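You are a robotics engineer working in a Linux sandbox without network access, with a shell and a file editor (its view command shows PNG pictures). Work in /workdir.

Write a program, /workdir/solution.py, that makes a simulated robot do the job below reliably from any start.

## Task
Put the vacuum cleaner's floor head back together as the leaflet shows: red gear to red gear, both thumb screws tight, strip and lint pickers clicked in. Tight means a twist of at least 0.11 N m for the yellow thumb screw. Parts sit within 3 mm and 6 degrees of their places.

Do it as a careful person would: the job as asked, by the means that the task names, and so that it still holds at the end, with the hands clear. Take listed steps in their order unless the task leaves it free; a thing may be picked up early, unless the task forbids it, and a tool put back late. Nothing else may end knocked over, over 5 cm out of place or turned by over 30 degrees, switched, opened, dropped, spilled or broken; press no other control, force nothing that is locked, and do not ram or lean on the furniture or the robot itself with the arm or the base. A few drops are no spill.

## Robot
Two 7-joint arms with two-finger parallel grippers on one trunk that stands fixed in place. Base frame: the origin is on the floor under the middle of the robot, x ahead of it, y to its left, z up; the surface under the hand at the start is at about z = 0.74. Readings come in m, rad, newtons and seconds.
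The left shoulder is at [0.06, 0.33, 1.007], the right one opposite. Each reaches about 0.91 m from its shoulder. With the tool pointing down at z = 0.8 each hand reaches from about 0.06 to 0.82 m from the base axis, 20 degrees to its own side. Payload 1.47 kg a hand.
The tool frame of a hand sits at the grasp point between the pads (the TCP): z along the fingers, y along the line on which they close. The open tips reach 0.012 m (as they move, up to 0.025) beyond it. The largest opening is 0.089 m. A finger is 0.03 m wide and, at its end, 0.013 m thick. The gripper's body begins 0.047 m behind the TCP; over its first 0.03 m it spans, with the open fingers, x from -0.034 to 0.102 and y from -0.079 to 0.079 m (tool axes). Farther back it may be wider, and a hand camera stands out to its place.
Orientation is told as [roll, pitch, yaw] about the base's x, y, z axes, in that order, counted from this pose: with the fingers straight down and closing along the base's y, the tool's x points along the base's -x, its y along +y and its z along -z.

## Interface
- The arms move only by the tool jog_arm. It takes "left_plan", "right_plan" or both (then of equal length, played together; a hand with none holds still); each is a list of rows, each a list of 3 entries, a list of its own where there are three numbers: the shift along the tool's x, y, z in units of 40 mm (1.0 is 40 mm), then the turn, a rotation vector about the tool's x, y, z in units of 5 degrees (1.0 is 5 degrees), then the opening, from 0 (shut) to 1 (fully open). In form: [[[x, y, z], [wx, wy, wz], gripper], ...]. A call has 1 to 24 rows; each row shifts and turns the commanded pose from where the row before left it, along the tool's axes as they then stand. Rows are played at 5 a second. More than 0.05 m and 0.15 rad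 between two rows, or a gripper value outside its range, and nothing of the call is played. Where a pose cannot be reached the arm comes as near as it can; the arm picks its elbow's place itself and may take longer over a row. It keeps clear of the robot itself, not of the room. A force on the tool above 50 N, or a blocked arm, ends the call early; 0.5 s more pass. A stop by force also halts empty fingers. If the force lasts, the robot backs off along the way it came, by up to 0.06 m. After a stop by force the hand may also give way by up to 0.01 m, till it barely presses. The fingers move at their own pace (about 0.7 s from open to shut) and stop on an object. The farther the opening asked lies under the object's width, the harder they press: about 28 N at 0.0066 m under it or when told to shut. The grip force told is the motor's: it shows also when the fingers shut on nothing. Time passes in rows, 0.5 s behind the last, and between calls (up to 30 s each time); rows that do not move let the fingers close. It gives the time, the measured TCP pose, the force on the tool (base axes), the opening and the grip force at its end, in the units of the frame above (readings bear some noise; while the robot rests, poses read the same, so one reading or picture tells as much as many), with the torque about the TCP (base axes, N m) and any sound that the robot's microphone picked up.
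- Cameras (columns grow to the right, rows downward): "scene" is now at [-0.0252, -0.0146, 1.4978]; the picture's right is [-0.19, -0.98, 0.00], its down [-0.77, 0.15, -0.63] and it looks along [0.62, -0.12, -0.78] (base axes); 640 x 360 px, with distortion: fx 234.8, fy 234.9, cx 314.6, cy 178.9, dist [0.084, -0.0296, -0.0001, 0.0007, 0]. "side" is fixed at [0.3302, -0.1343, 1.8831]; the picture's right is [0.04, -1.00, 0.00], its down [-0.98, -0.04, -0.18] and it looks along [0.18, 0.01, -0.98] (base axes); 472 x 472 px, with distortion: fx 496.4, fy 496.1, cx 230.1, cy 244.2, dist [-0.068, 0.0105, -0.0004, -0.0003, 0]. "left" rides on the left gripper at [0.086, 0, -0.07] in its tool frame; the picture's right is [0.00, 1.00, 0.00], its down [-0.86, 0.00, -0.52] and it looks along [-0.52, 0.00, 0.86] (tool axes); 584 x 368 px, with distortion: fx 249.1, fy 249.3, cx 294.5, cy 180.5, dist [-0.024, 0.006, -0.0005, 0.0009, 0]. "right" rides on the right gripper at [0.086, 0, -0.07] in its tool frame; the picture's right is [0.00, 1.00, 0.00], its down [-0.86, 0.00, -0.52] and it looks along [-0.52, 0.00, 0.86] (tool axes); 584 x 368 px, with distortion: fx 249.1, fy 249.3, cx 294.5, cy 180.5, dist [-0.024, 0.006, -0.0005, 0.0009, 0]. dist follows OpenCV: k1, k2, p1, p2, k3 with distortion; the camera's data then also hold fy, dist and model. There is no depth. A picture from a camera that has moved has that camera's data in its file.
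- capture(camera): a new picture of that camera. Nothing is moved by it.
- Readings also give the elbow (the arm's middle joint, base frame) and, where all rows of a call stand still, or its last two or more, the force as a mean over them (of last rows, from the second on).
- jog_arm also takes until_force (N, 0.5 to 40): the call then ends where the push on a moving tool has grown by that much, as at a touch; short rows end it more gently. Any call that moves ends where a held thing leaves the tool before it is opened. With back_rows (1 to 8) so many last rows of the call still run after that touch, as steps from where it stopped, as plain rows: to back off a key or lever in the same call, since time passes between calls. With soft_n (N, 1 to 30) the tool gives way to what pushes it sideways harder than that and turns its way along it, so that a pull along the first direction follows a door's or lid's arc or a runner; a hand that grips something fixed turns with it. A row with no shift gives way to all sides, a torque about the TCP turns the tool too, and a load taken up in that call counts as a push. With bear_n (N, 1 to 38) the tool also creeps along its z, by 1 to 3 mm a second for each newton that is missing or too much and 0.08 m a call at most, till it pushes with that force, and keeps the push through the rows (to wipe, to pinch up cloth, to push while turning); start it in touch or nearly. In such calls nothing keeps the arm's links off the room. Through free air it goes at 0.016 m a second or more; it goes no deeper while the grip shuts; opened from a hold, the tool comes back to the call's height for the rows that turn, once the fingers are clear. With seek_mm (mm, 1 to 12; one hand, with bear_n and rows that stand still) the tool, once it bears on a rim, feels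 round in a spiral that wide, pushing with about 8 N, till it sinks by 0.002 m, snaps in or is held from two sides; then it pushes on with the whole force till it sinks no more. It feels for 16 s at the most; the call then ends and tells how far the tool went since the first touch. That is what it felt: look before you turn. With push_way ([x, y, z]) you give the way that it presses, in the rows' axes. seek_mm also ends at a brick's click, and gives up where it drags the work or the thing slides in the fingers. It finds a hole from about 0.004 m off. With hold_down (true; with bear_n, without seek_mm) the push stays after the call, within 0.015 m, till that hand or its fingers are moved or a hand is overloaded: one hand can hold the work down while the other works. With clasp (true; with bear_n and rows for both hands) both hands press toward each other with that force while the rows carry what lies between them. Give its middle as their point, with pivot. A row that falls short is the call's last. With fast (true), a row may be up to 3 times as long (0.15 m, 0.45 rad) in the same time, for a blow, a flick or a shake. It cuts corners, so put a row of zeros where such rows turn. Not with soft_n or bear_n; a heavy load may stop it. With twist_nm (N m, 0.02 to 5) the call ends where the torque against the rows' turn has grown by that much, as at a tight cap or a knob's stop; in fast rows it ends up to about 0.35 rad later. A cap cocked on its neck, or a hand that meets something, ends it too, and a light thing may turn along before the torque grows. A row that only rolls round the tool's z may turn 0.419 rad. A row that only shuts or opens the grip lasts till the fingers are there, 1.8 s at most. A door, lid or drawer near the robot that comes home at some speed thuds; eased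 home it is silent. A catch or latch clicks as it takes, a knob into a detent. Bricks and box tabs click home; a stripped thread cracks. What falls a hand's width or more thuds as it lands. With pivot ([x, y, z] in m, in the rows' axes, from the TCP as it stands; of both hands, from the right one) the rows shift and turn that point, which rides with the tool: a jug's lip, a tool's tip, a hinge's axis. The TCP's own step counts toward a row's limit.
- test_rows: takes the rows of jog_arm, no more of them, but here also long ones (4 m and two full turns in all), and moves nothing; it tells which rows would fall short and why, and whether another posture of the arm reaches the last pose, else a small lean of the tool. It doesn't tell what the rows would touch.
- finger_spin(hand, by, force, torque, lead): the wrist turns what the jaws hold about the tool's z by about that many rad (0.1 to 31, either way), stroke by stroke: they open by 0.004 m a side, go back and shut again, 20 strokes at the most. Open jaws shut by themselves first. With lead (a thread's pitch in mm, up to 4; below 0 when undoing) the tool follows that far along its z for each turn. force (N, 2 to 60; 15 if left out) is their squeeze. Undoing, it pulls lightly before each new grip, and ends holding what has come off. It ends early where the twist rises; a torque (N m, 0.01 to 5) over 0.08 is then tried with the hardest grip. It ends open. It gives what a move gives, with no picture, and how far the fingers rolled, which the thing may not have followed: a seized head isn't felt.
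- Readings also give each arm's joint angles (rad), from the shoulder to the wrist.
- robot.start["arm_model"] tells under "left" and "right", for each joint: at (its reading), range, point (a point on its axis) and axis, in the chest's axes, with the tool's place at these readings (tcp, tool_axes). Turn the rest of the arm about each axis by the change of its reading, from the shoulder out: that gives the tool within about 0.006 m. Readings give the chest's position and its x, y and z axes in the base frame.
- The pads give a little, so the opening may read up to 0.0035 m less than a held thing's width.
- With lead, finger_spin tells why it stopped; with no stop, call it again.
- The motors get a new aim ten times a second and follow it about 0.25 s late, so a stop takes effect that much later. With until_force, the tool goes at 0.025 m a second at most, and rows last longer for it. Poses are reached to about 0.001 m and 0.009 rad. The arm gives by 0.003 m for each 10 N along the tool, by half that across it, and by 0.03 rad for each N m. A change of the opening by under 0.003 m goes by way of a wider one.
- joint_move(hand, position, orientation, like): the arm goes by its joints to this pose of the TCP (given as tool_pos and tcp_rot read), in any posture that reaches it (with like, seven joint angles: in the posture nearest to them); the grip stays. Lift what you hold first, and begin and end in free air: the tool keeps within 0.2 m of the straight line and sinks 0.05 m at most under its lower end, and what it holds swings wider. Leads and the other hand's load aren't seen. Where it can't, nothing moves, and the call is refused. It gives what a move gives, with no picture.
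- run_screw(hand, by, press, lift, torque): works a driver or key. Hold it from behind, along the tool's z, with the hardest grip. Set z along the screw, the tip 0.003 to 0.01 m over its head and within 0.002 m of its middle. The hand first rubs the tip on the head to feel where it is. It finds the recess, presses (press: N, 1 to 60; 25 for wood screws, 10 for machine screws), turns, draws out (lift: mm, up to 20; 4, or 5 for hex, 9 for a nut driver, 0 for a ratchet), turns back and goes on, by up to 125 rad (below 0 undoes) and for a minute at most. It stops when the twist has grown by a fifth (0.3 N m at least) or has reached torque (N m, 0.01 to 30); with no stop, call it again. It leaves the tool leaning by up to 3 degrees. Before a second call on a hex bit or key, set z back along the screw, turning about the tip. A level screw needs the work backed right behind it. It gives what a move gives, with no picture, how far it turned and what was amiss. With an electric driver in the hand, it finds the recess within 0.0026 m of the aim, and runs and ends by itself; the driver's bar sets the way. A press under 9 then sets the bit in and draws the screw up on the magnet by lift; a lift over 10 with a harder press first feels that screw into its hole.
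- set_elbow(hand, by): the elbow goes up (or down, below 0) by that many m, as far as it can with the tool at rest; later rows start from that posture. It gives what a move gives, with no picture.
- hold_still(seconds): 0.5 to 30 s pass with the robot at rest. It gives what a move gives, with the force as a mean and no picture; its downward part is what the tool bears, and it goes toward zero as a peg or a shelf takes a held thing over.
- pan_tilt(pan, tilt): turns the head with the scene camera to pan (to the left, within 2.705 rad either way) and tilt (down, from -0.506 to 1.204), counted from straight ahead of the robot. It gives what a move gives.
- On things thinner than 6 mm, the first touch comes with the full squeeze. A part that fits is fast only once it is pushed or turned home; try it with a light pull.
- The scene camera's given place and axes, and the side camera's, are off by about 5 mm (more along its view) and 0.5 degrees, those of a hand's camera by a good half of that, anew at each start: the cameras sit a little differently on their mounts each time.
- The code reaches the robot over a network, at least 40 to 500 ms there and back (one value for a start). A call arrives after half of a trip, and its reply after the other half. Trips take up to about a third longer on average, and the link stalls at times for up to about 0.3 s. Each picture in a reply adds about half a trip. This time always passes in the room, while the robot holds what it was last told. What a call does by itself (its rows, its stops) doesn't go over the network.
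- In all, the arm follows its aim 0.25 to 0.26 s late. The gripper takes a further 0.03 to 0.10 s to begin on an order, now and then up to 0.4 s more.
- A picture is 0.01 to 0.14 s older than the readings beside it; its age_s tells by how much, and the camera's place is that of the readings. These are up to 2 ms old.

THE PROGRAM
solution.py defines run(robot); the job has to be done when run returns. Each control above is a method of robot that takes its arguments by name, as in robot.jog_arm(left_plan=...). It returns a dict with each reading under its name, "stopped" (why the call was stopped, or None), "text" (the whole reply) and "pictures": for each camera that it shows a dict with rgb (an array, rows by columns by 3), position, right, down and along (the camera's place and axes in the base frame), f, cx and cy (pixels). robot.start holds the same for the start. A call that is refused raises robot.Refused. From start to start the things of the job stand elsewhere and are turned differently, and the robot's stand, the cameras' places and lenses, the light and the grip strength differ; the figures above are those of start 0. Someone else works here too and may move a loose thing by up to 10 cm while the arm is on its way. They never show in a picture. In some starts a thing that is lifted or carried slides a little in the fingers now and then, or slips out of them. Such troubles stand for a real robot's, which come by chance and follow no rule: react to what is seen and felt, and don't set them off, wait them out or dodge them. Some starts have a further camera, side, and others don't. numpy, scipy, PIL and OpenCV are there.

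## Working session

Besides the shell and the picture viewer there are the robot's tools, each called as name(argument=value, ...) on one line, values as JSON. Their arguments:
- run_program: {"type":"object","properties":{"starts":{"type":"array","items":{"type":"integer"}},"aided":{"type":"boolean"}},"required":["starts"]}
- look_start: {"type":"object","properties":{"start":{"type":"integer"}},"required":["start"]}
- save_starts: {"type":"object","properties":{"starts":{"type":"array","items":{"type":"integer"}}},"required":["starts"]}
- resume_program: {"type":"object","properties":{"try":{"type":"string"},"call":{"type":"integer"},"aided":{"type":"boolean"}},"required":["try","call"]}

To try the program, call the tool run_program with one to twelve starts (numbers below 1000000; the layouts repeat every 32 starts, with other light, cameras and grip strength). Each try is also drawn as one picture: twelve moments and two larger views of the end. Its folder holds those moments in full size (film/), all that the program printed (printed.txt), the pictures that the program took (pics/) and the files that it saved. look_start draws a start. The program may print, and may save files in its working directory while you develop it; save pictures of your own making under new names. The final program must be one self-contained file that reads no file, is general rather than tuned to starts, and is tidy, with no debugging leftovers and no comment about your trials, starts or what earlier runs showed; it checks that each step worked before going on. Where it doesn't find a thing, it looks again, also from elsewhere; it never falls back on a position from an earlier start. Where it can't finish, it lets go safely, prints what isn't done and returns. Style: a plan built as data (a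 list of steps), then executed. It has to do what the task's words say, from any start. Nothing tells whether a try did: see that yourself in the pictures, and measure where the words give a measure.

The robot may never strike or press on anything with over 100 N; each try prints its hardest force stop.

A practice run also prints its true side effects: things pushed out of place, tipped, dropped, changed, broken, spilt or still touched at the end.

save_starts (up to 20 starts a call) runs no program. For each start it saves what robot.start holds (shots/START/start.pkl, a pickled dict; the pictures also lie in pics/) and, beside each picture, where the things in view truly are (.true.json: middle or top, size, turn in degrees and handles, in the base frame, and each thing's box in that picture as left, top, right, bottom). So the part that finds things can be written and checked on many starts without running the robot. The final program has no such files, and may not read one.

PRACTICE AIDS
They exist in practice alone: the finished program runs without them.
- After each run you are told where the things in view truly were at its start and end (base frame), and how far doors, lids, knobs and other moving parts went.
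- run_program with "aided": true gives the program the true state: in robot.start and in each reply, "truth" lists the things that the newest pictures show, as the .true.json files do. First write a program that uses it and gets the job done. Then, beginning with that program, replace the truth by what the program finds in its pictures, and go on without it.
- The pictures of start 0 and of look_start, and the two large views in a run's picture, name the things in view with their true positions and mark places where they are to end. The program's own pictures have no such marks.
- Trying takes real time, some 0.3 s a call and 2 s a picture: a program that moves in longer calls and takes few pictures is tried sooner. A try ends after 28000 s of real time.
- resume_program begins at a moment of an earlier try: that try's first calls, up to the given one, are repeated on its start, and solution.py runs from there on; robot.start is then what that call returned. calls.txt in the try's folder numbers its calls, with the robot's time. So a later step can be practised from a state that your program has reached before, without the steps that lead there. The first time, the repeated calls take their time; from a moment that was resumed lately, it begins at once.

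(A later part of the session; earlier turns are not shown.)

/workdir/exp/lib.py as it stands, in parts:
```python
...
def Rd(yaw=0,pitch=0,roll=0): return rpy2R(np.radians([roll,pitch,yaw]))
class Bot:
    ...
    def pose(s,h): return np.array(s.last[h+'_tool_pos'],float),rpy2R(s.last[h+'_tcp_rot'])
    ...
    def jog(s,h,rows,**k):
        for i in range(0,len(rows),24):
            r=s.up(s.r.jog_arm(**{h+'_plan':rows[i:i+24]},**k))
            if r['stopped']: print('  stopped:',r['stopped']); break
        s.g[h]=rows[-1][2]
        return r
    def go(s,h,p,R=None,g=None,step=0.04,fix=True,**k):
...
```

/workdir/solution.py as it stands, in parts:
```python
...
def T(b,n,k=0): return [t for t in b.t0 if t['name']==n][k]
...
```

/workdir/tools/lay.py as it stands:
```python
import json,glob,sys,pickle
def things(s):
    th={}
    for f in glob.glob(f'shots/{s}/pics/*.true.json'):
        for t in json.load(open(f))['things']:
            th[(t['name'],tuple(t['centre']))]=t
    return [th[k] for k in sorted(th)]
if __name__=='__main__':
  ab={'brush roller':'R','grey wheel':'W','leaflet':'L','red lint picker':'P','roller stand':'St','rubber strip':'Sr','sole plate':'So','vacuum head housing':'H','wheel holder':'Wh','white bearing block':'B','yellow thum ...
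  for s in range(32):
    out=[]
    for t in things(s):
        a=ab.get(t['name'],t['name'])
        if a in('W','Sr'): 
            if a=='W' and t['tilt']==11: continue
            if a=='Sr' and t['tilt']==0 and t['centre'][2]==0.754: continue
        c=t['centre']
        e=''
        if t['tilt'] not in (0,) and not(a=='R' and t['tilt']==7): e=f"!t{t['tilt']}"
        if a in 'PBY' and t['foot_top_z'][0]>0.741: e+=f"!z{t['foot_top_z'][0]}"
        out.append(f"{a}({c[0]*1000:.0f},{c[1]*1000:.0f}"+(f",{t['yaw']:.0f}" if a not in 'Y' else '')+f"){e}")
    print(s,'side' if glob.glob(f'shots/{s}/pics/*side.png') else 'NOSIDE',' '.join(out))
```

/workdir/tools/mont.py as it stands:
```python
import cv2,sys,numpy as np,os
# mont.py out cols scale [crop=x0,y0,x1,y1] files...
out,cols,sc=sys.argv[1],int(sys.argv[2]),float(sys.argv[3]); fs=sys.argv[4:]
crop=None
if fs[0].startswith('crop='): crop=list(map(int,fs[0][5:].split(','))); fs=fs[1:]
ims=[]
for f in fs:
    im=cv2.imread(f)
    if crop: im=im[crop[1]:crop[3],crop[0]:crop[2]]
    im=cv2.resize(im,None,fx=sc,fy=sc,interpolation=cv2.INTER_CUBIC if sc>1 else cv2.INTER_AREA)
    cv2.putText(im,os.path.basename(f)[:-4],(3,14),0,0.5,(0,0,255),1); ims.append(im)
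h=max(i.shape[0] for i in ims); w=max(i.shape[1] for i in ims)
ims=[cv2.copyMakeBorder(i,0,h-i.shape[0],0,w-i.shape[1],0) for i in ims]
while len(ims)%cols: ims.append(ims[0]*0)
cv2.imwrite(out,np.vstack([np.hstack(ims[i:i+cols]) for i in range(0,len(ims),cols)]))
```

```bash
cd /workdir; head -32 runs/005_start0/printed.txt | cut -c1-200; cd runs/005_start0; python3 ../../tools/mont.py ../../view/a.png 2 1.5 H_top.png H_t0.png H_o0.png H_o2.png H_s0.png H_s1.png
```

```text
{'name': 'vacuum head housing', 'centre': [0.542, -0.121, 0.757], 'size': [0.27, 0.204, 0.034], 'yaw': -85.0, 'tilt': 0, 'foot_top_z': [0.74, 0.774]}
moved t 1.5 [ 0.6008 -0.1604  0.9967] [0. 0. 0.] F [-0.3, -0.1, 0.2] T [-0.04, 0.0, 0.0] w 0.089 0.1 None 
hold t 2.8 [ 0.6013 -0.1607  0.9971] [0. 0. 0.] F [-0.1, 0.3, 0.1] T [-0.04, 0.0, -0.01] w 0.089 0.1 None 
hold t 4.1 [ 0.6013 -0.1607  0.9971] [0. 0. 0.] F [0.0, 0.1, 0.3] T [-0.04, 0.01, -0.01] w 0.089 0.1 None 
hold t 5.4 [ 0.6013 -0.1607  0.9971] [0. 0. 0.] F [0.1, 0.5, -0.4] T [-0.04, 0.02, -0.01] w 0.089 0.2 None 
hold t 6.7 [ 0.6013 -0.1607  0.9971] [0. 0. 0.] F [0.0, -0.6, 0.1] T [0.0, 0.01, 0.0] w 0.089 0.1 None 
moved t 8.1 [ 0.5998 -0.2584  0.9958] [ 0.1 -0.1  0.1] F [-0.4, 0.7, -0.4] T [0.01, 0.0, -0.02] w 0.089 0.0 None 
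moved t 9.8 [ 0.5988 -0.1589  0.996 ] [0. 0. 0.] F [-0.1, -0.5, 0.1] T [-0.03, -0.02, 0.03] w 0.089 0.0 None 
moved t 12.0 [ 0.601  -0.2579  0.9969] [0. 0. 0.] F [0.2, 0.4, 0.1] T [0.0, 0.0, -0.02] w 0.089 0.0 None 
hold t 13.3 [ 0.6009 -0.2579  0.9968] [0. 0. 0.] F [-0.4, 0.3, -0.6] T [-0.02, 0.01, 0.0] w 0.089 0.1 None 
hold t 14.6 [ 0.6009 -0.2579  0.9968] [0. 0. 0.] F [-0.2, 0.0, -0.3] T [0.01, -0.01, 0.02] w 0.089 0.1 None 
hold t 15.8 [ 0.6009 -0.2579  0.9968] [0. 0. 0.] F [-0.5, 0.3, -0.5] T [0.0, 0.02, 0.04] w 0.089 0.1 None 
moved t 17.7 [ 0.602  -0.1594  0.9947] [-0.1  0.  -0.1] F [-0.2, -1.0, 0.5] T [0.02, -0.02, -0.02] w 0.089 0.0 None 
hold t 19.0 [ 0.6014 -0.1586  0.995 ] [0. 0. 0.] F [0.1, 0.2, -1.3] T [0.0, 0.03, 0.0] w 0.089 0.1 None 
hold t 20.4 [ 0.6014 -0.1586  0.995 ] [0. 0. 0.] F [0.2, -0.4, -1.0] T [0.0, 0.02, -0.05] w 0.089 0.2 None 
H_top t 23.8 [ 0.5872 -0.1191  0.8753] [ 0.  31.1  5. ] F [-0.6, -0.4, 0.1] T [-0.02, -0.02, -0.02] w 0.089 0.1 None 
  short right [ 0.5871 -0.2088  0.8205] [ 0.5864 -0.2055  0.8204]
H_t0 t 27.5 [ 0.5872 -0.2064  0.8203] [ 0.  31.1  5. ] F [0.4, -0.4, -0.8] T [0.0, 0.03, 0.03] w 0.089 0.1 None 
  short right [ 0.5871 -0.1188  0.8205] [ 0.5882 -0.1218  0.8209]
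H_t1 t 31.7 [ 0.5882 -0.1218  0.8209] [ 0.  31.1  5. ] F [0.3, 0.1, 0.1] T [0.01, 0.02, -0.02] w 0.089 0.0 None 
  short right [ 0.5871 -0.0288  0.8205] [ 0.5855 -0.0584  0.8202]
H_t2 t 36.5 [ 0.5856 -0.0585  0.8203] [ 0.  31.1  5. ] F [-0.7, 0.3, -0.5] T [-0.01, 0.0, 0.01] w 0.089 0.1 None 
  short right [ 0.5679 -0.2122  0.8354] [ 0.5662 -0.2116  0.8338]
H_o0 t 41.4 [ 0.5663 -0.2116  0.8339] [-0.1  0.   4.9] F [0.0, 0.1, 0.6] T [0.02, 0.0, -0.04] w 0.089 0.1 None 
H_o1 t 44.8 [ 0.568  -0.1203  0.8364] [0.  0.  5.1] F [0.4, 1.2, -0.3] T [-0.05, -0.01, 0.03] w 0.089 0.1 None 
  short right [ 0.5679 -0.0322  0.8354] [ 0.5693 -0.035   0.8348]
H_o2 t 49.0 [ 0.5692 -0.035   0.8347] [0.  0.  5.1] F [0.0, -0.3, 0.0] T [-0.04, -0.02, 0.0] w 0.089 0.2 None 
H_s0 t 54.6 [ 0.5224 -0.1894  0.8355] [ -0.1  -8.9 -60.1] F [0.4, 0.0, -0.5] T [-0.02, 0.04, -0.01] w 0.089 0.1 None 
H_s1 t 61.2 [ 0.5255 -0.055   0.8336] [-0.1 -9.  69.3] F [0.0, 0.7, 0.7] T [0.0, -0.02, 0.02] w 0.089 0.1 None 
  short right [ 0.7613 -0.1346  0.8619] [ 0.6961 -0.112   0.8544]
St_top t 65.9 [ 0.6958 -0.1111  0.8543] [ 3.3  9.4 18. ] F [-0.6, -1.1, 0.2] T [0.02, -0.01, -0.04] w 0.089 0.1 None 
St_0 t 70.3 [ 0.7491 -0.2214  0.8352] [-0.1  0.4 -2.8] F [0.9, -0.7, -0.1] T [0.01, -0.02, -0.01] w 0.089 0.1 None 
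```

View /workdir/view/a.png

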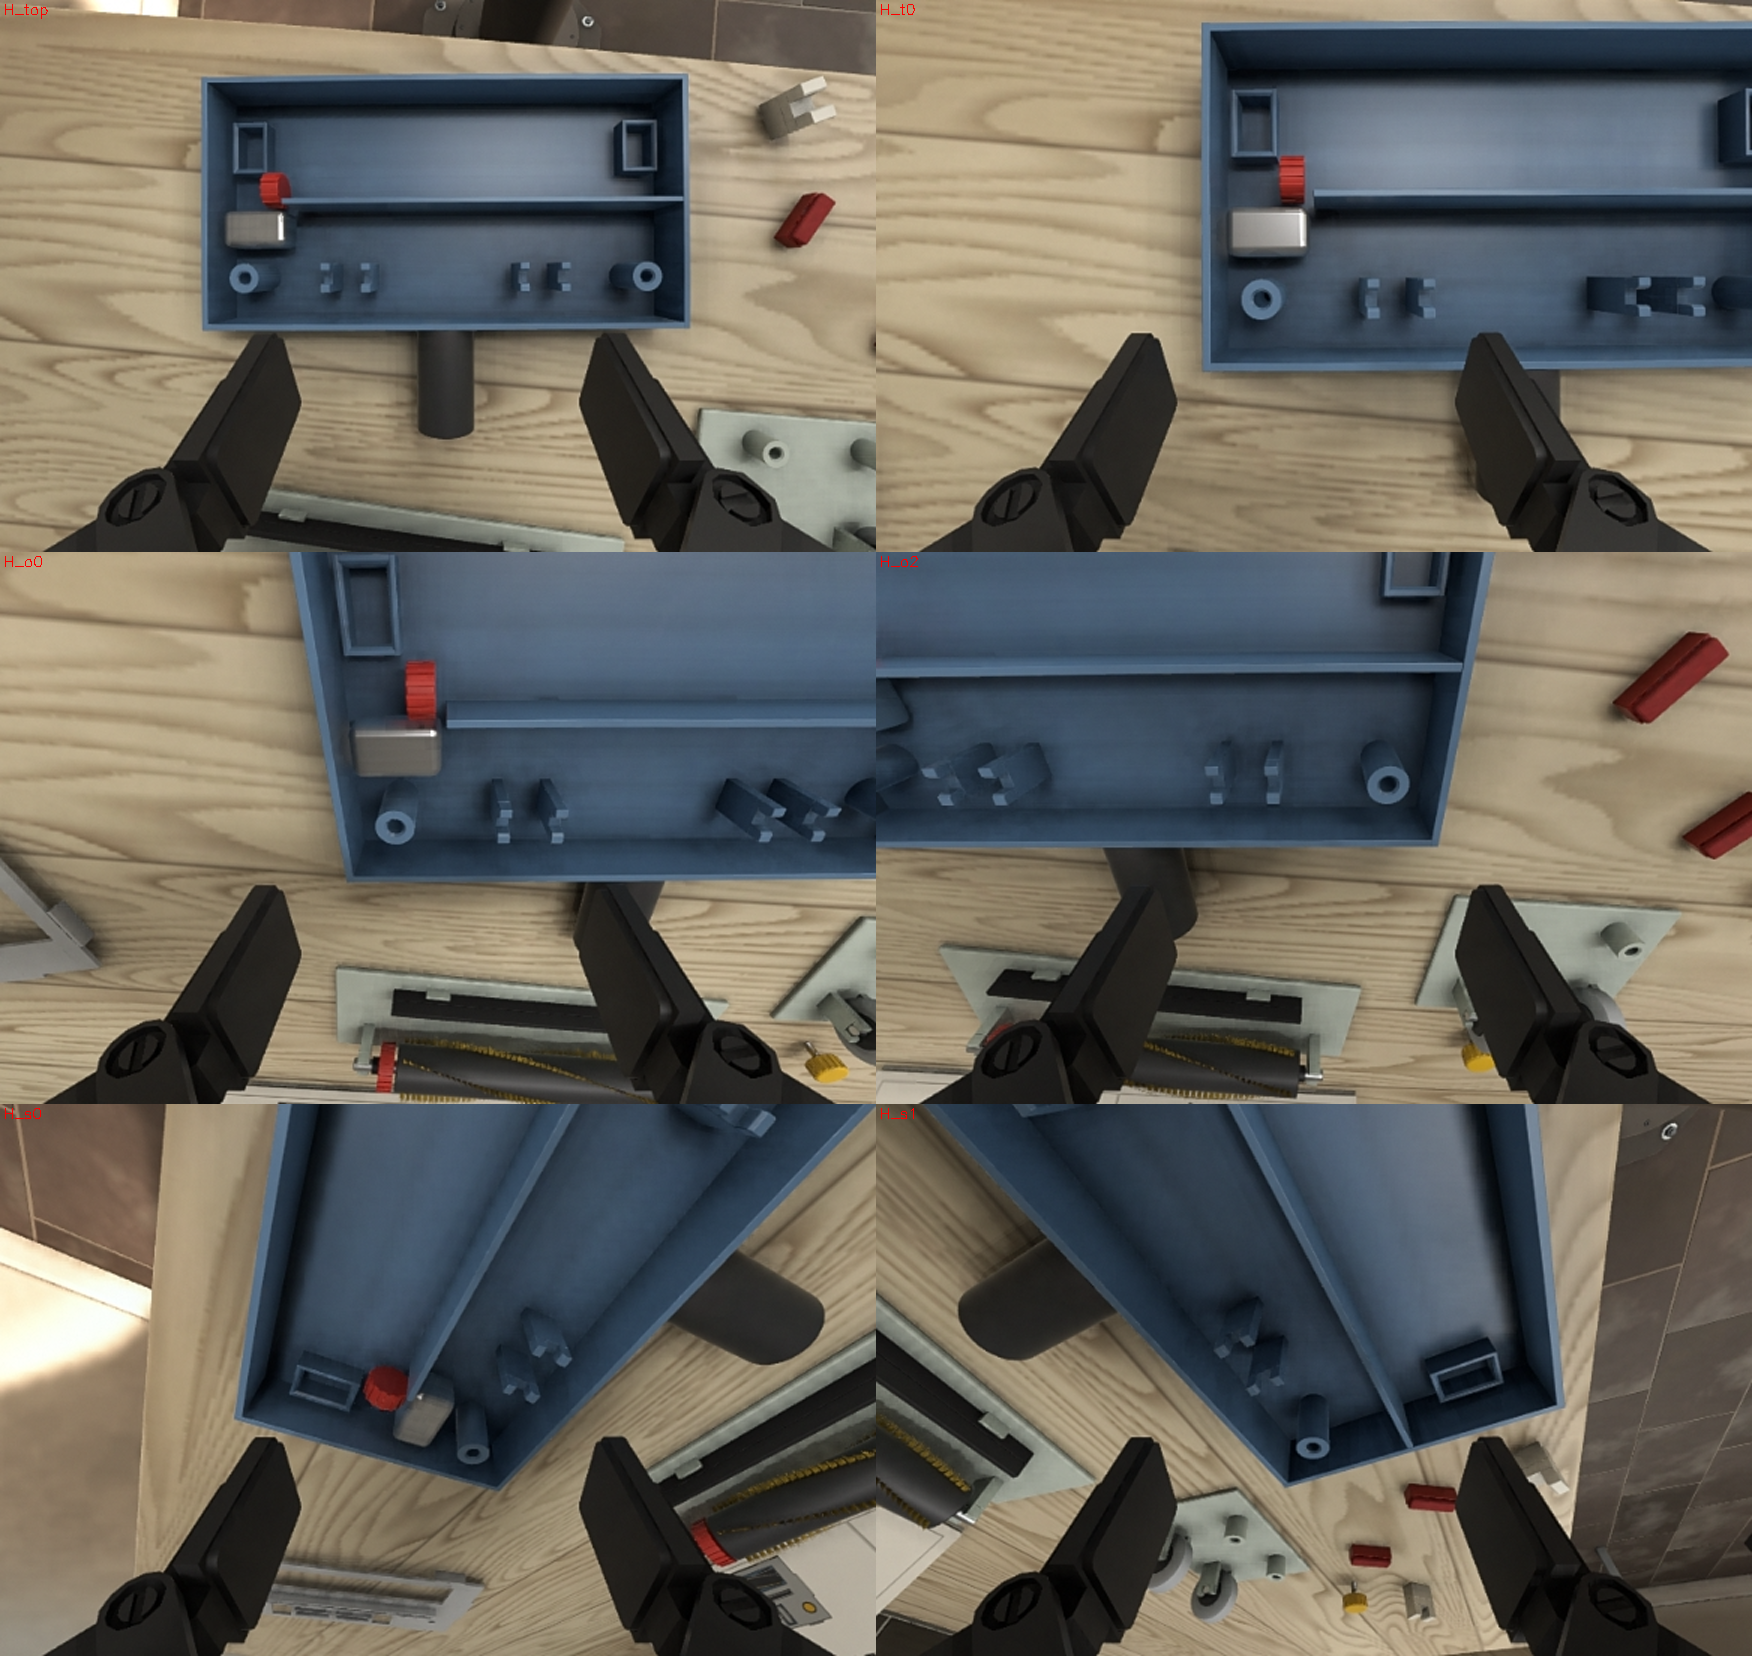

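```bash
cd /workdir; cd runs/005_start0; python3 ../../tools/mont.py ../../view/a.png 2 1.5 So_top.png So_o.png So_o2.png St_0.png;  python3 ../../tools/mont.py ../../view/b.png 3 2.4 crop=170,80,420,280 W_top.png W_o.png W_s.png B_top.png B_o.png B_o2.png Y_o.png P_o.png P_o2.png
```

```text
(no output)
```

View /workdir/view/a.png

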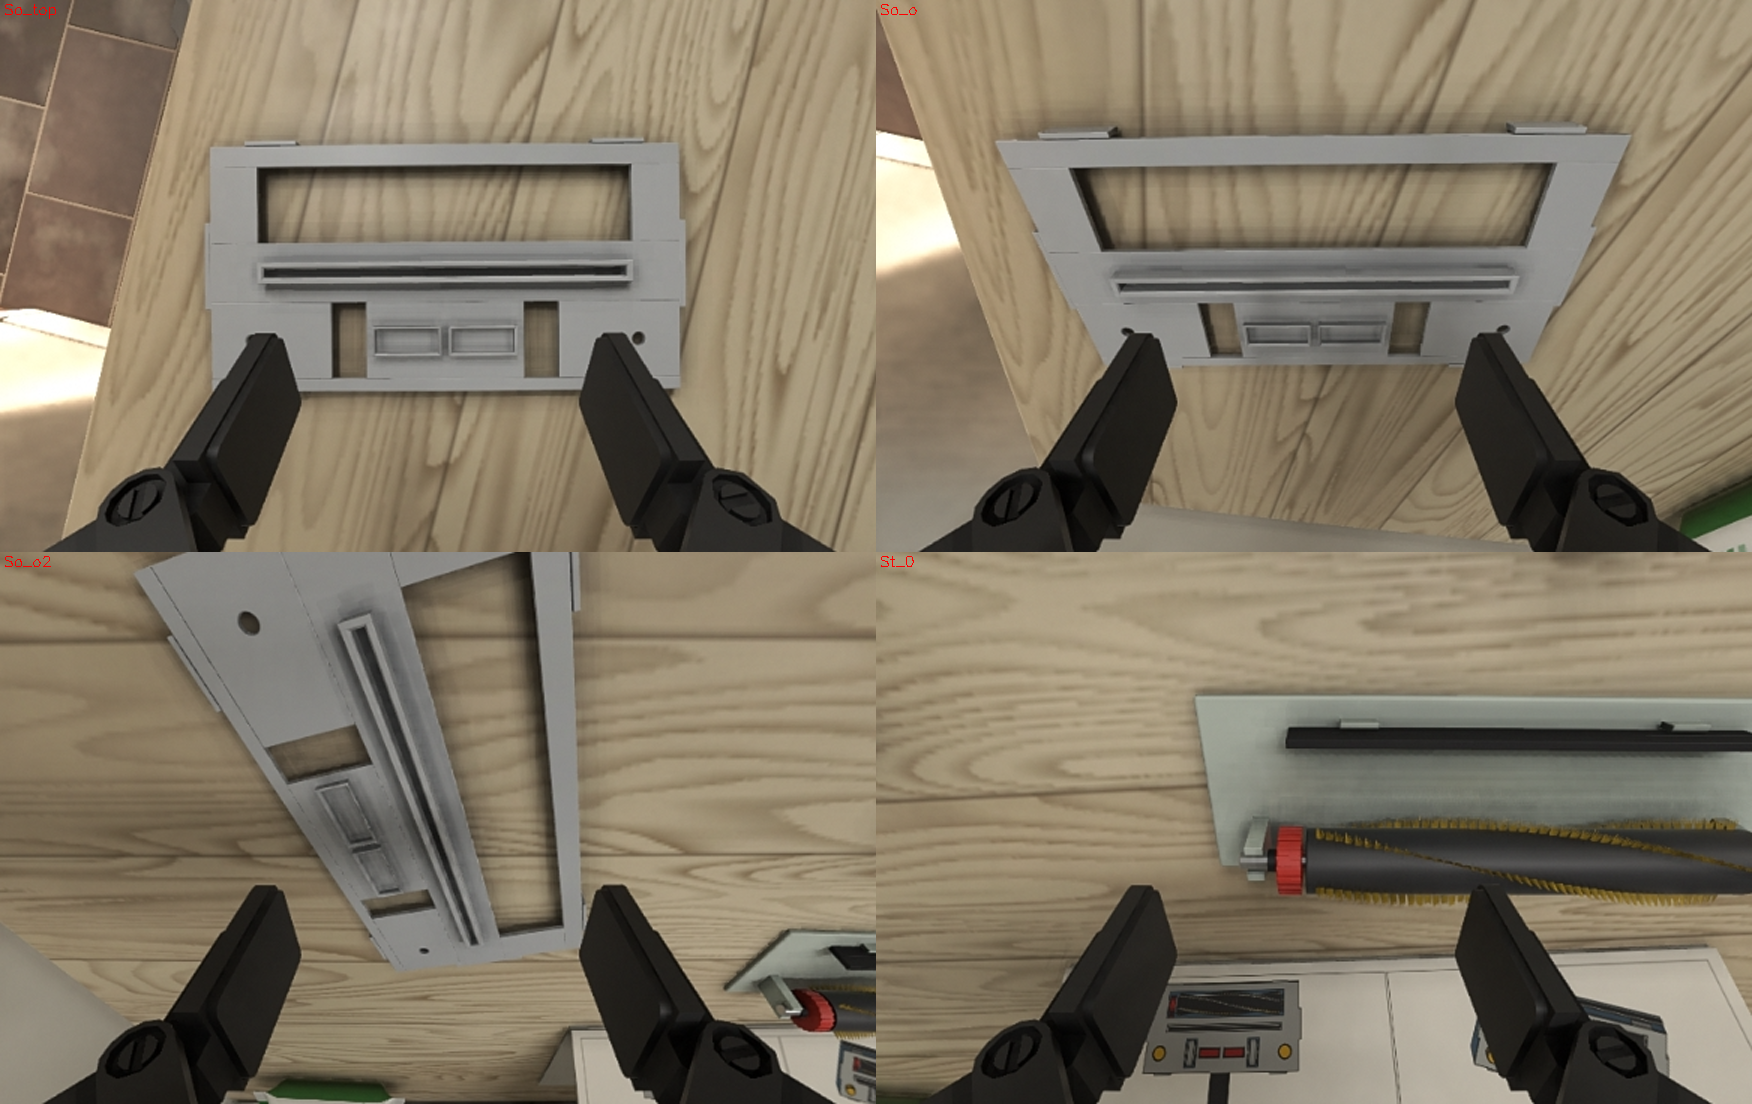

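View /workdir/view/b.png

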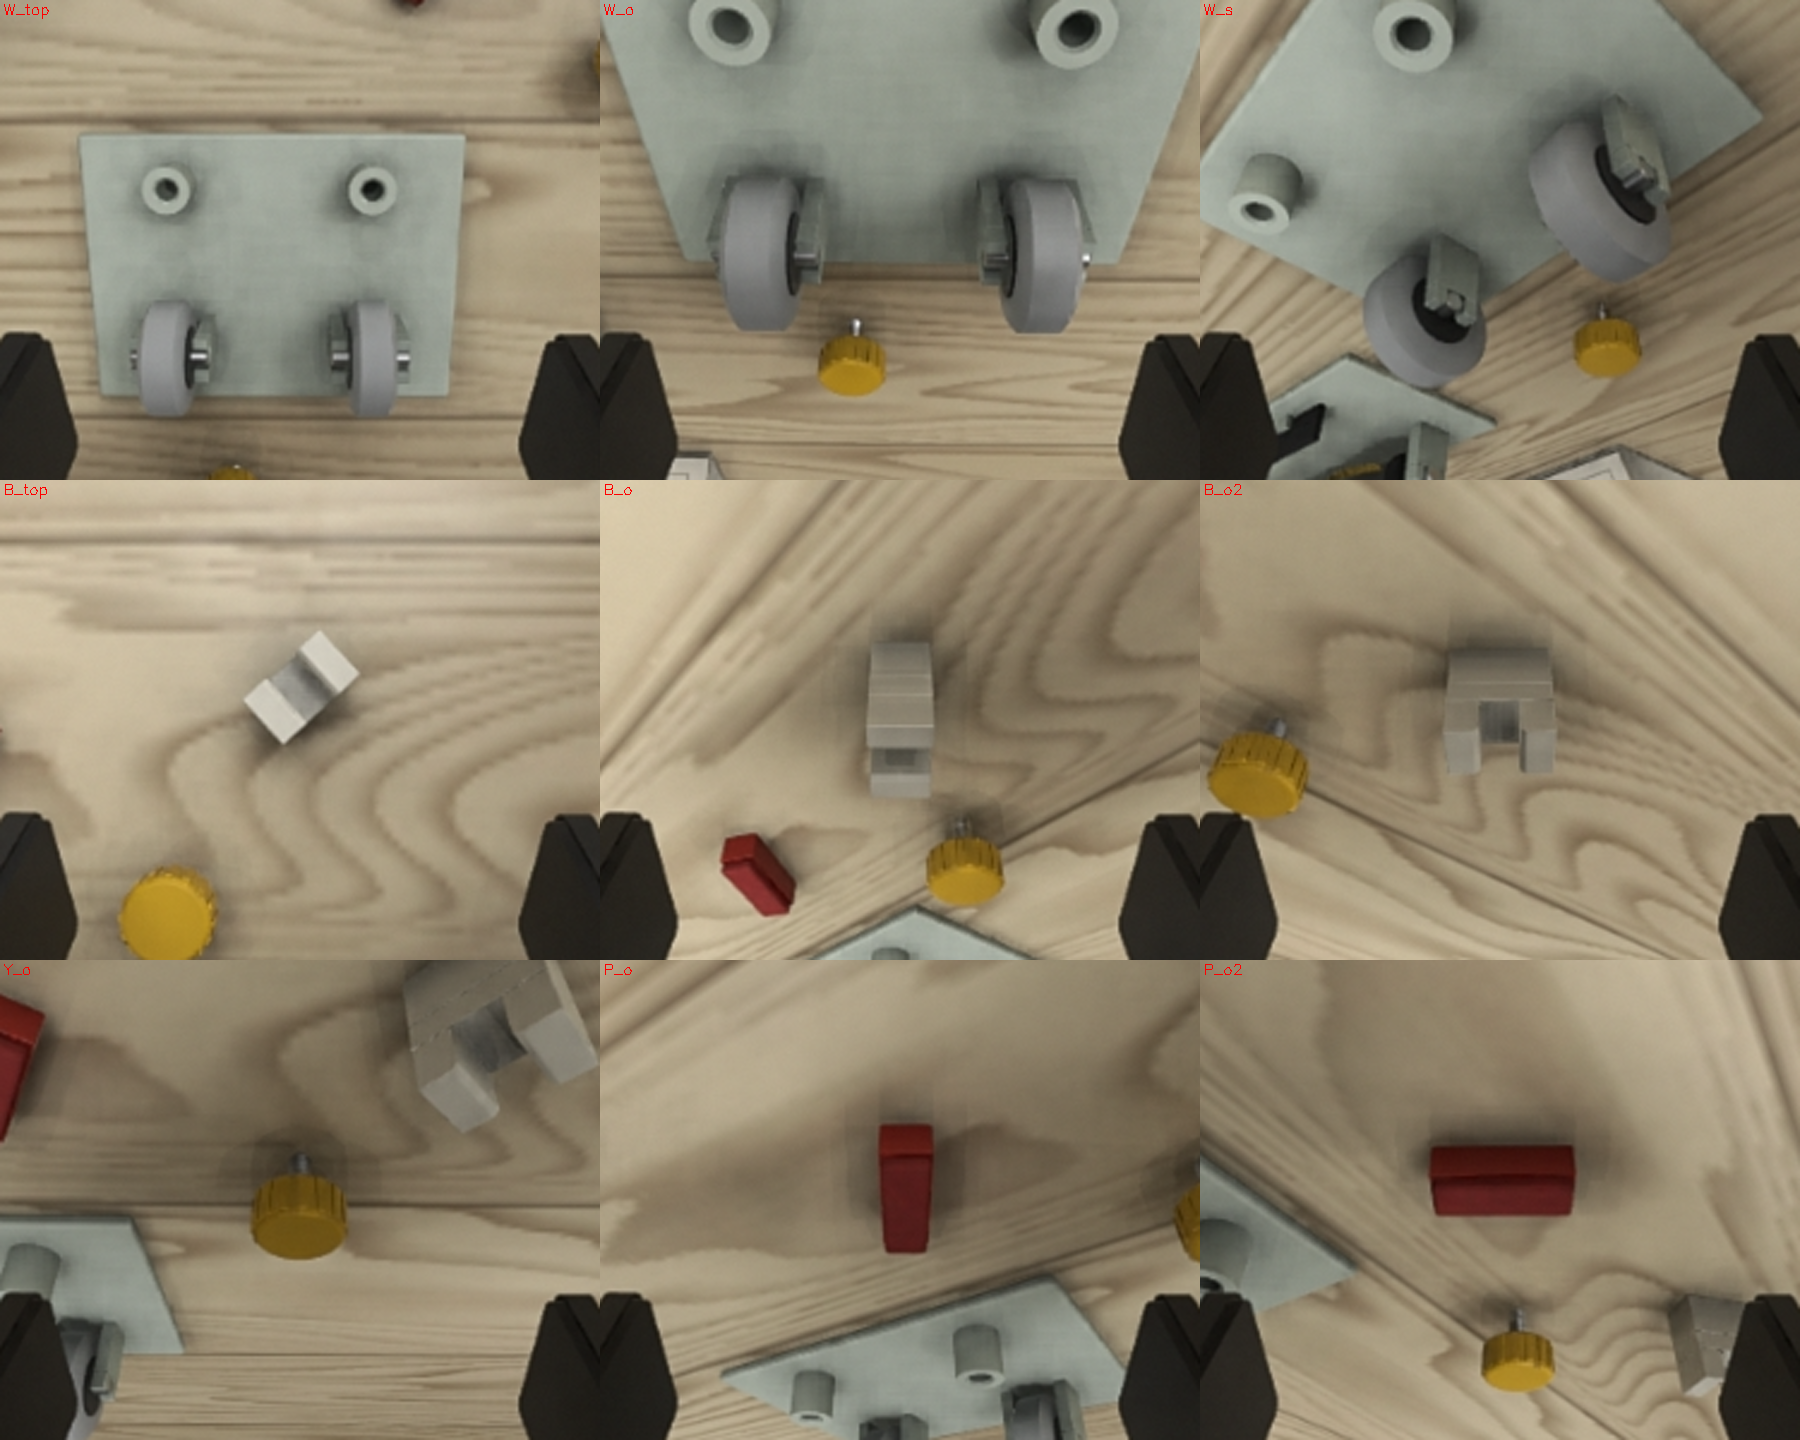

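```bash
cd /workdir
cat > exp/e3.py <<'E'
import time
def run(robot):
    b=Bot(robot); h='right'
    b.go(h,[0.45,-0.2,0.86],Rd(0),fix=False)
    R=Rd(0); c=np.array([0.45,-0.2,0.86])
    def mv(d,n=1,pad=0,**k):
        nonlocal c
        d=np.array(d)/1000; c=c+d
        rows=[[list(R.T@d/n/0.04),[0,0,0],1.0]]*n+[[[0,0,0],[0,0,0],1.0]]*pad
        t0=b.last['t']
        r=b.jog(h,rows,**k); p,_=b.pose(h)
        print(np.round(d*1000,1),n,pad,k,'err',np.round((p-c)*1000,1),r[h+'_tcp_rot'],'dt %.1f'%(r['t']-t0))
    for i in range(3): mv([0,0,0])
    for i in range(5): mv([0.3,0,0])
    for i in range(5): mv([-0.3,0,0])
    for i in range(4): mv([0,0.3,0])
    for i in range(4): mv([0,-0.3,0])
    for i in range(4): mv([1,0,0])
    for i in range(4): mv([-1,0,0])
    for i in range(6): mv([0,0,-2])
    for i in range(3): mv([0,0,4])
    for i in range(4): mv([0,0,-10],5)
    for i in range(4): mv([0,0,10],5,until_force=3)
    for i in range(3): mv([0,0,-10],10,2,until_force=3)
    for i in range(3): mv([0,50,0],4,3)
    for i in range(3): mv([0,-50,0],4,3)
    print(b.last['text'])
    r=robot.test_rows(right_plan=[[[-12,0,0],[0,0,0],1.0]]); print(r)
E
cat exp/lib.py exp/e3.py > solution.py
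```

```text
(no output)
```

run_program(starts=[0])

```text
start 0: the program ran to its end; ended at 79 s after 57 calls; force stops 0; side effects: none; picture: runs/006_start0/film.png
truly, at the start (base frame, m): vacuum head housing middle [0.542, -0.121, 0.757], turned -85.0 degrees; brush roller middle [0.771, -0.135, 0.77], turned -93.0 degrees; sole plate middle [0.59, -0.524, 0.749], turned -166.0 degrees; white bearing block middle [0.437, 0.083, 0.755], turned 114.0 degrees; grey wheel middle [0.7, 0.154, 0.768], turned -90.0 degrees; white bearing block middle [0.543, 0.271, 0.755], turned -138.0 degrees; grey wheel middle [0.7, 0.084, 0.768], turned -90.0 degrees; rubber strip middle [0.719, -0.132, 0.754], turned -93.0 degrees; yellow thumb screw middle [0.599, 0.238, 0.752], turned 176.0 degrees; red lint picker middle [0.501, 0.102, 0.747], turned -30.0 degrees; yellow thumb screw middle [0.765, 0.102, 0.752], turned -83.0 degrees; red lint picker middle [0.565, 0.174, 0.747], turned -32.0 degrees; roller stand middle [0.749, -0.134, 0.756], turned -93.0 degrees; wheel holder middle [0.677, 0.119, 0.755], turned -90.0 degrees; leaflet middle [0.961, -0.184, 0.873], turned -90.0 degrees
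truly, at the end (base frame, m): vacuum head housing middle [0.542, -0.121, 0.757], turned -85.0 degrees; brush roller middle [0.771, -0.135, 0.77], turned -93.0 degrees; sole plate middle [0.59, -0.524, 0.749], turned -166.0 degrees; white bearing block middle [0.437, 0.083, 0.755], turned 114.0 degrees; grey wheel middle [0.7, 0.154, 0.768], turned -90.0 degrees; white bearing block middle [0.543, 0.271, 0.755], turned -138.0 degrees; grey wheel middle [0.7, 0.084, 0.768], turned -90.0 degrees; rubber strip middle [0.719, -0.132, 0.754], turned -93.0 degrees; yellow thumb screw middle [0.599, 0.238, 0.752], turned 176.0 degrees; red lint picker middle [0.501, 0.102, 0.747], turned -30.0 degrees; yellow thumb screw middle [0.765, 0.102, 0.752], turned -83.0 degrees; red lint picker middle [0.565, 0.174, 0.747], turned -32.0 degrees; roller stand middle [0.749, -0.134, 0.756], turned -93.0 degrees; wheel holder middle [0.677, 0.119, 0.755], turned -90.0 degrees
0. ] [0.0, -0.002, 0.0] dt 1.0
[  0.   0. -10.] 5 0 {} err [ 0.5 -0.1  0.2] [0.0, 0.0, 0.0] dt 1.8
[  0.   0. -10.] 5 0 {} err [ 0.1 -0.4  0.3] [0.0, 0.0, 0.0] dt 1.8
[  0.   0. -10.] 5 0 {} err [ 0.1 -1.3  0.1] [0.0, 0.0, 0.0] dt 2.0
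[  0.   0. -10.] 5 0 {} err [ 0.6 -0.7  0.2] [0.0, 0.0, 0.0] dt 1.8
[ 0.  0. 10.] 5 0 {'until_force': 3} err [ 0.5 -1.2  0.1] [0.0, -0.002, 0.0] dt 1.9
[ 0.  0. 10.] 5 0 {'until_force': 3} err [ 0.5 -0.3  0.2] [0.0, -0.002, 0.0] dt 1.8
[ 0.  0. 10.] 5 0 {'until_force': 3} err [ 0.6  0.  -0.1] [0.0, 0.0, 0.0] dt 1.8
[ 0.  0. 10.] 5 0 {'until_force': 3} err [ 0.6 -0.6 -0.3] [0.0, -0.002, 0.0] dt 1.9
[  0.   0. -10.] 10 2 {'until_force': 3} err [ 0.2  0.  -0.4] [0.0, 0.0, 0.0] dt 3.2
[  0.   0. -10.] 10 2 {'until_force': 3} err [ 0.8  0.3 -0.3] [0.0, 0.0, 0.0] dt 3.3
[  0.   0. -10.] 10 2 {'until_force': 3} err [ 0.1 -0.6  0.4] [0.0, 0.0, 0.0] dt 3.2
[ 0. 50.  0.] 4 3 {} err [0.8 1.1 1.3] [0.0, 0.0, 0.0] dt 2.2
[ 0. 50.  0.] 4 3 {} err [1.3 0.1 0.4] [0.0, 0.0, 0.0] dt 2.2
[ 0. 50.  0.] 4 3 {} err [-1. -1.  0.] [0.0, 0.0, 0.0] dt 2.3
[  0. -50.   0.] 4 3 {} err [ 0.  -0.1  0.3] [0.0, 0.0, 0.0] dt 2.3
[  0. -50.   0.] 4 3 {} err [ 0.3  0.3 -0.1] [0.0, 0.0, 0.0] dt 2.2
[  0. -50.   0.] 4 3 {} err [ 0.7 -0.7 -1. ] [0.0, 0.0, 0.0] dt 2.2
t: 78.7
left_tool_pos: [0.4307, 0.1697, 1.0236]
left_tcp_rot: [0.0, 0.0, 0.0]
left_force: [-0.4, -0.3, -0.4]
left_mean force: [-0.01, -0.34, -0.44]
left_wrist_torque: [-0.01, -0.01, 0.03]
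left_grip_width: 0.0888
left_finger_force: 0.0
left_joint angles: [0.686, -0.26, -0.248, 2.138, -0.066, 1.255, -2.676]
left_elbow: [0.0474, 0.3568, 1.3037]
right_tool_pos: [0.4507, -0.2007, 0.829]
right_tcp_rot: [0.0, 0.0, 0.0]
right_force: [0.1, 1.1, 0.0]
right_mean force: [0.15, -0.26, -0.08]
right_wrist_torque: [0.01, -0.01, 0.02]
right_grip_width: 0.089
right_finger_force: 0.1
right_joint angles: [-1.169, 0.675, 1.529, 2.375, -0.876, 0.951, -2.185]
right_elbow: [0.1791, -0.4788, 1.2336]
right joints allow a turn about the tool's z of: [5.76, -1.047]
chest position: [-0.0, 0.0, 1.007]
chest axes: [[1.0, 0.0, 0.0], [0.0, 1.0, 0.0], [0.0, 0.0, 1.0]]
head pan, tilt: [-0.188, 0.894]
{'stopped': None, 'text': 'right hand would fall short: row 1 (row 1: the arm is stretched; short by 0.163 m and 0.0 rad; no clear posture reaches the last pose from here)', 'right hand would fall short': 'row 1 (row 1: the arm is stretched; short by 0.163 m and 0.0 rad; no clear posture reaches the last pose from here)', 'pictures': {}}
```

```bash
cd /workdir; cat $(ls -d runs/* | tail -1)/printed.txt | head -62
```

```text
  short right [ 0.45 -0.2   0.86] [ 0.4484 -0.2013  0.8604]
[0. 0. 0.] 1 0 {} err [-1.6 -1.1  0.5] [0.0, 0.0, 0.0] dt 1.1
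[0. 0. 0.] 1 0 {} err [-1.7 -1.1  0.5] [0.0, 0.0, 0.0] dt 1.1
[0. 0. 0.] 1 0 {} err [-1.7 -1.1  0.4] [0.0, 0.0, 0.0] dt 1.0
[0.3 0.  0. ] 1 0 {} err [-0.6 -0.3  0.4] [0.0, 0.0, 0.0] dt 1.0
[0.3 0.  0. ] 1 0 {} err [-1.  -0.2  0.5] [0.0, 0.0, 0.0] dt 1.0
[0.3 0.  0. ] 1 0 {} err [-0.3 -0.7  0.3] [0.0, 0.0, 0.0] dt 1.0
[0.3 0.  0. ] 1 0 {} err [ 0.2 -0.8  0.4] [0.0, 0.0, 0.0] dt 1.0
[0.3 0.  0. ] 1 0 {} err [-0.1 -0.7  0.4] [0.0, 0.0, 0.0] dt 1.0
[-0.3  0.   0. ] 1 0 {} err [ 0.2 -0.7  0.4] [0.0, 0.0, 0.0] dt 1.1
[-0.3  0.   0. ] 1 0 {} err [ 0.5 -0.7  0.5] [0.0, 0.0, 0.0] dt 1.0
[-0.3  0.   0. ] 1 0 {} err [ 0.8 -0.7  0.5] [0.0, 0.0, 0.0] dt 1.0
[-0.3  0.   0. ] 1 0 {} err [ 0.9 -0.6 -0.6] [0.0, 0.0, 0.0] dt 1.0
[-0.3  0.   0. ] 1 0 {} err [ 0.4 -0.5 -0.5] [0.0, 0.0, 0.0] dt 1.0
[0.  0.3 0. ] 1 0 {} err [ 0.5  0.2 -0.7] [0.0, 0.0, 0.0] dt 1.0
[0.  0.3 0. ] 1 0 {} err [ 0.6 -0.1 -0.7] [0.0, 0.0, 0.0] dt 1.0
[0.  0.3 0. ] 1 0 {} err [ 0.6 -0.4 -0.7] [0.0, 0.0, 0.0] dt 1.1
[0.  0.3 0. ] 1 0 {} err [0.7 0.5 0.6] [0.0, 0.0, 0.0] dt 1.0
[ 0.  -0.3  0. ] 1 0 {} err [-0.5  0.   0.4] [0.0, -0.002, 0.0] dt 1.0
[ 0.  -0.3  0. ] 1 0 {} err [-0.5  0.2  0.3] [0.0, 0.0, 0.0] dt 1.0
[ 0.  -0.3  0. ] 1 0 {} err [1.  0.3 0.4] [0.0, 0.0, 0.0] dt 1.0
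[ 0.  -0.3  0. ] 1 0 {} err [ 0.6 -0.5  0.4] [0.0, 0.0, 0.0] dt 1.0
[1. 0. 0.] 1 0 {} err [ 0.6 -0.7  0.2] [0.0, 0.0, 0.0] dt 1.1
[1. 0. 0.] 1 0 {} err [-0.4 -0.6  0.3] [0.0, 0.0, 0.0] dt 1.0
[1. 0. 0.] 1 0 {} err [ 0.1 -0.5  0.4] [0.0, 0.0, 0.0] dt 1.0
[1. 0. 0.] 1 0 {} err [0.3 0.6 0.4] [0.0, 0.0, 0.0] dt 1.1
[-1.  0.  0.] 1 0 {} err [0.2 0.7 0.1] [0.0, 0.0, 0.0] dt 1.0
[-1.  0.  0.] 1 0 {} err [ 1.1 -0.2  0.4] [0.0, 0.0, 0.0] dt 1.0
[-1.  0.  0.] 1 0 {} err [ 0.6 -0.2  0.4] [0.0, 0.0, 0.0] dt 1.0
[-1.  0.  0.] 1 0 {} err [0.5 0.2 0.5] [0.0, 0.0, 0.0] dt 1.0
[ 0.  0. -2.] 1 0 {} err [ 0.4 -0.4  0.7] [0.0, 0.0, 0.0] dt 1.0
[ 0.  0. -2.] 1 0 {} err [ 0.8 -0.2  0.8] [0.0, 0.0, 0.0] dt 1.1
[ 0.  0. -2.] 1 0 {} err [ 0.8 -0.2  1.1] [0.0, 0.0, 0.0] dt 1.0
[ 0.  0. -2.] 1 0 {} err [-0.2 -0.1  0.4] [0.0, 0.0, 0.0] dt 1.0
[ 0.  0. -2.] 1 0 {} err [ 0.2 -0.2  0.3] [0.0, 0.0, 0.0] dt 1.0
[ 0.  0. -2.] 1 0 {} err [ 0.2 -0.1 -0.3] [0.0, 0.0, 0.0] dt 1.1
[0. 0. 4.] 1 0 {} err [ 1.1 -0.5  0.4] [0.0, 0.0, 0.0] dt 1.1
[0. 0. 4.] 1 0 {} err [ 1.  -0.7  0.5] [0.0, -0.002, 0.0] dt 1.0
[0. 0. 4.] 1 0 {} err [ 1.8 -0.5  0. ] [0.0, -0.002, 0.0] dt 1.0
[  0.   0. -10.] 5 0 {} err [ 0.5 -0.1  0.2] [0.0, 0.0, 0.0] dt 1.8
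[  0.   0. -10.] 5 0 {} err [ 0.1 -0.4  0.3] [0.0, 0.0, 0.0] dt 1.8
[  0.   0. -10.] 5 0 {} err [ 0.1 -1.3  0.1] [0.0, 0.0, 0.0] dt 2.0
[  0.   0. -10.] 5 0 {} err [ 0.6 -0.7  0.2] [0.0, 0.0, 0.0] dt 1.8
[ 0.  0. 10.] 5 0 {'until_force': 3} err [ 0.5 -1.2  0.1] [0.0, -0.002, 0.0] dt 1.9
[ 0.  0. 10.] 5 0 {'until_force': 3} err [ 0.5 -0.3  0.2] [0.0, -0.002, 0.0] dt 1.8
[ 0.  0. 10.] 5 0 {'until_force': 3} err [ 0.6  0.  -0.1] [0.0, 0.0, 0.0] dt 1.8
[ 0.  0. 10.] 5 0 {'until_force': 3} err [ 0.6 -0.6 -0.3] [0.0, -0.002, 0.0] dt 1.9
[  0.   0. -10.] 10 2 {'until_force': 3} err [ 0.2  0.  -0.4] [0.0, 0.0, 0.0] dt 3.2
[  0.   0. -10.] 10 2 {'until_force': 3} err [ 0.8  0.3 -0.3] [0.0, 0.0, 0.0] dt 3.3
[  0.   0. -10.] 10 2 {'until_force': 3} err [ 0.1 -0.6  0.4] [0.0, 0.0, 0.0] dt 3.2
[ 0. 50.  0.] 4 3 {} err [0.8 1.1 1.3] [0.0, 0.0, 0.0] dt 2.2
[ 0. 50.  0.] 4 3 {} err [1.3 0.1 0.4] [0.0, 0.0, 0.0] dt 2.2
[ 0. 50.  0.] 4 3 {} err [-1. -1.  0.] [0.0, 0.0, 0.0] dt 2.3
[  0. -50.   0.] 4 3 {} err [ 0.  -0.1  0.3] [0.0, 0.0, 0.0] dt 2.3
[  0. -50.   0.] 4 3 {} err [ 0.3  0.3 -0.1] [0.0, 0.0, 0.0] dt 2.2
[  0. -50.   0.] 4 3 {} err [ 0.7 -0.7 -1. ] [0.0, 0.0, 0.0] dt 2.2
t: 78.7
left_tool_pos: [0.4307, 0.1697, 1.0236]
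left_tcp_rot: [0.0, 0.0, 0.0]
left_force: [-0.4, -0.3, -0.4]
left_mean force: [-0.01, -0.34, -0.44]
left_wrist_torque: [-0.01, -0.01, 0.03]
```

```bash
cd /workdir
cat > tools/ortho.py <<'E'
import pickle,numpy as np,cv2
def proj(p,P):
    d=P-p['position']; x=d@p['right']/(d@p['along']); y=d@p['down']/(d@p['along'])
    k1,k2,p1,p2,k3=p['dist']; r=x*x+y*y; s=1+k1*r+k2*r*r
    return p['f']*(x*s+2*p1*x*y+p2*(r+2*x*x))+p['cx'],p['fy']*(y*s+p1*(r+2*y*y)+2*p2*x*y)+p['cy']
def ortho(p,c,yaw,z,ext,s=5,gain=1.3):
    xs=np.arange(ext[0],ext[1],1/s); ys=np.arange(ext[3],ext[2],-1/s)
    X,Y=np.meshgrid(xs,ys); a=np.radians(yaw)
    P=np.stack([c[0]+(X*np.cos(a)-Y*np.sin(a))/1e3,c[1]+(X*np.sin(a)+Y*np.cos(a))/1e3,X*0+z],-1)
    u,v=proj(p,P)
    im=cv2.remap(p['rgb'][:,:,::-1].copy(),u.astype('f'),v.astype('f'),cv2.INTER_CUBIC)
    im=np.clip(im*gain,0,255).astype('uint8')
    for x in range(int(np.ceil(ext[0]/10))*10,int(ext[1]),10):
        cv2.putText(im,str(x),(int((x-ext[0])*s)-10,10),0,0.35,(0,0,255),1)
        for y in range(int(np.ceil(ext[2]/10))*10,int(ext[3]),10):
            cv2.circle(im,(int((x-ext[0])*s),int((ext[3]-y)*s)),1,(0,255,255),-1)
            cv2.putText(im,str(y),(0,int((ext[3]-y)*s)+4),0,0.35,(0,0,255),1)
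    return im
L=lambda f:pickle.load(open(f,'rb'))
E
python3 - <<'E'
import sys; sys.path.insert(0,'tools')
from ortho import *
a=np.radians(-85); c=np.array([0.542,-0.121])-0.032*np.array([-np.sin(a),np.cos(a)])
A=ortho(L('runs/005_start0/H_top.pkl'),c,-85,0.774,(-150,150,-80,80),gain=1.6)
B=ortho(L('runs/005_start0/So_top.pkl'),[0.59,-0.524],-166,0.749,(-150,150,-80,80))
cv2.imwrite('view/a.png',np.vstack([A,B]))
E
```

```text
(no output)
```

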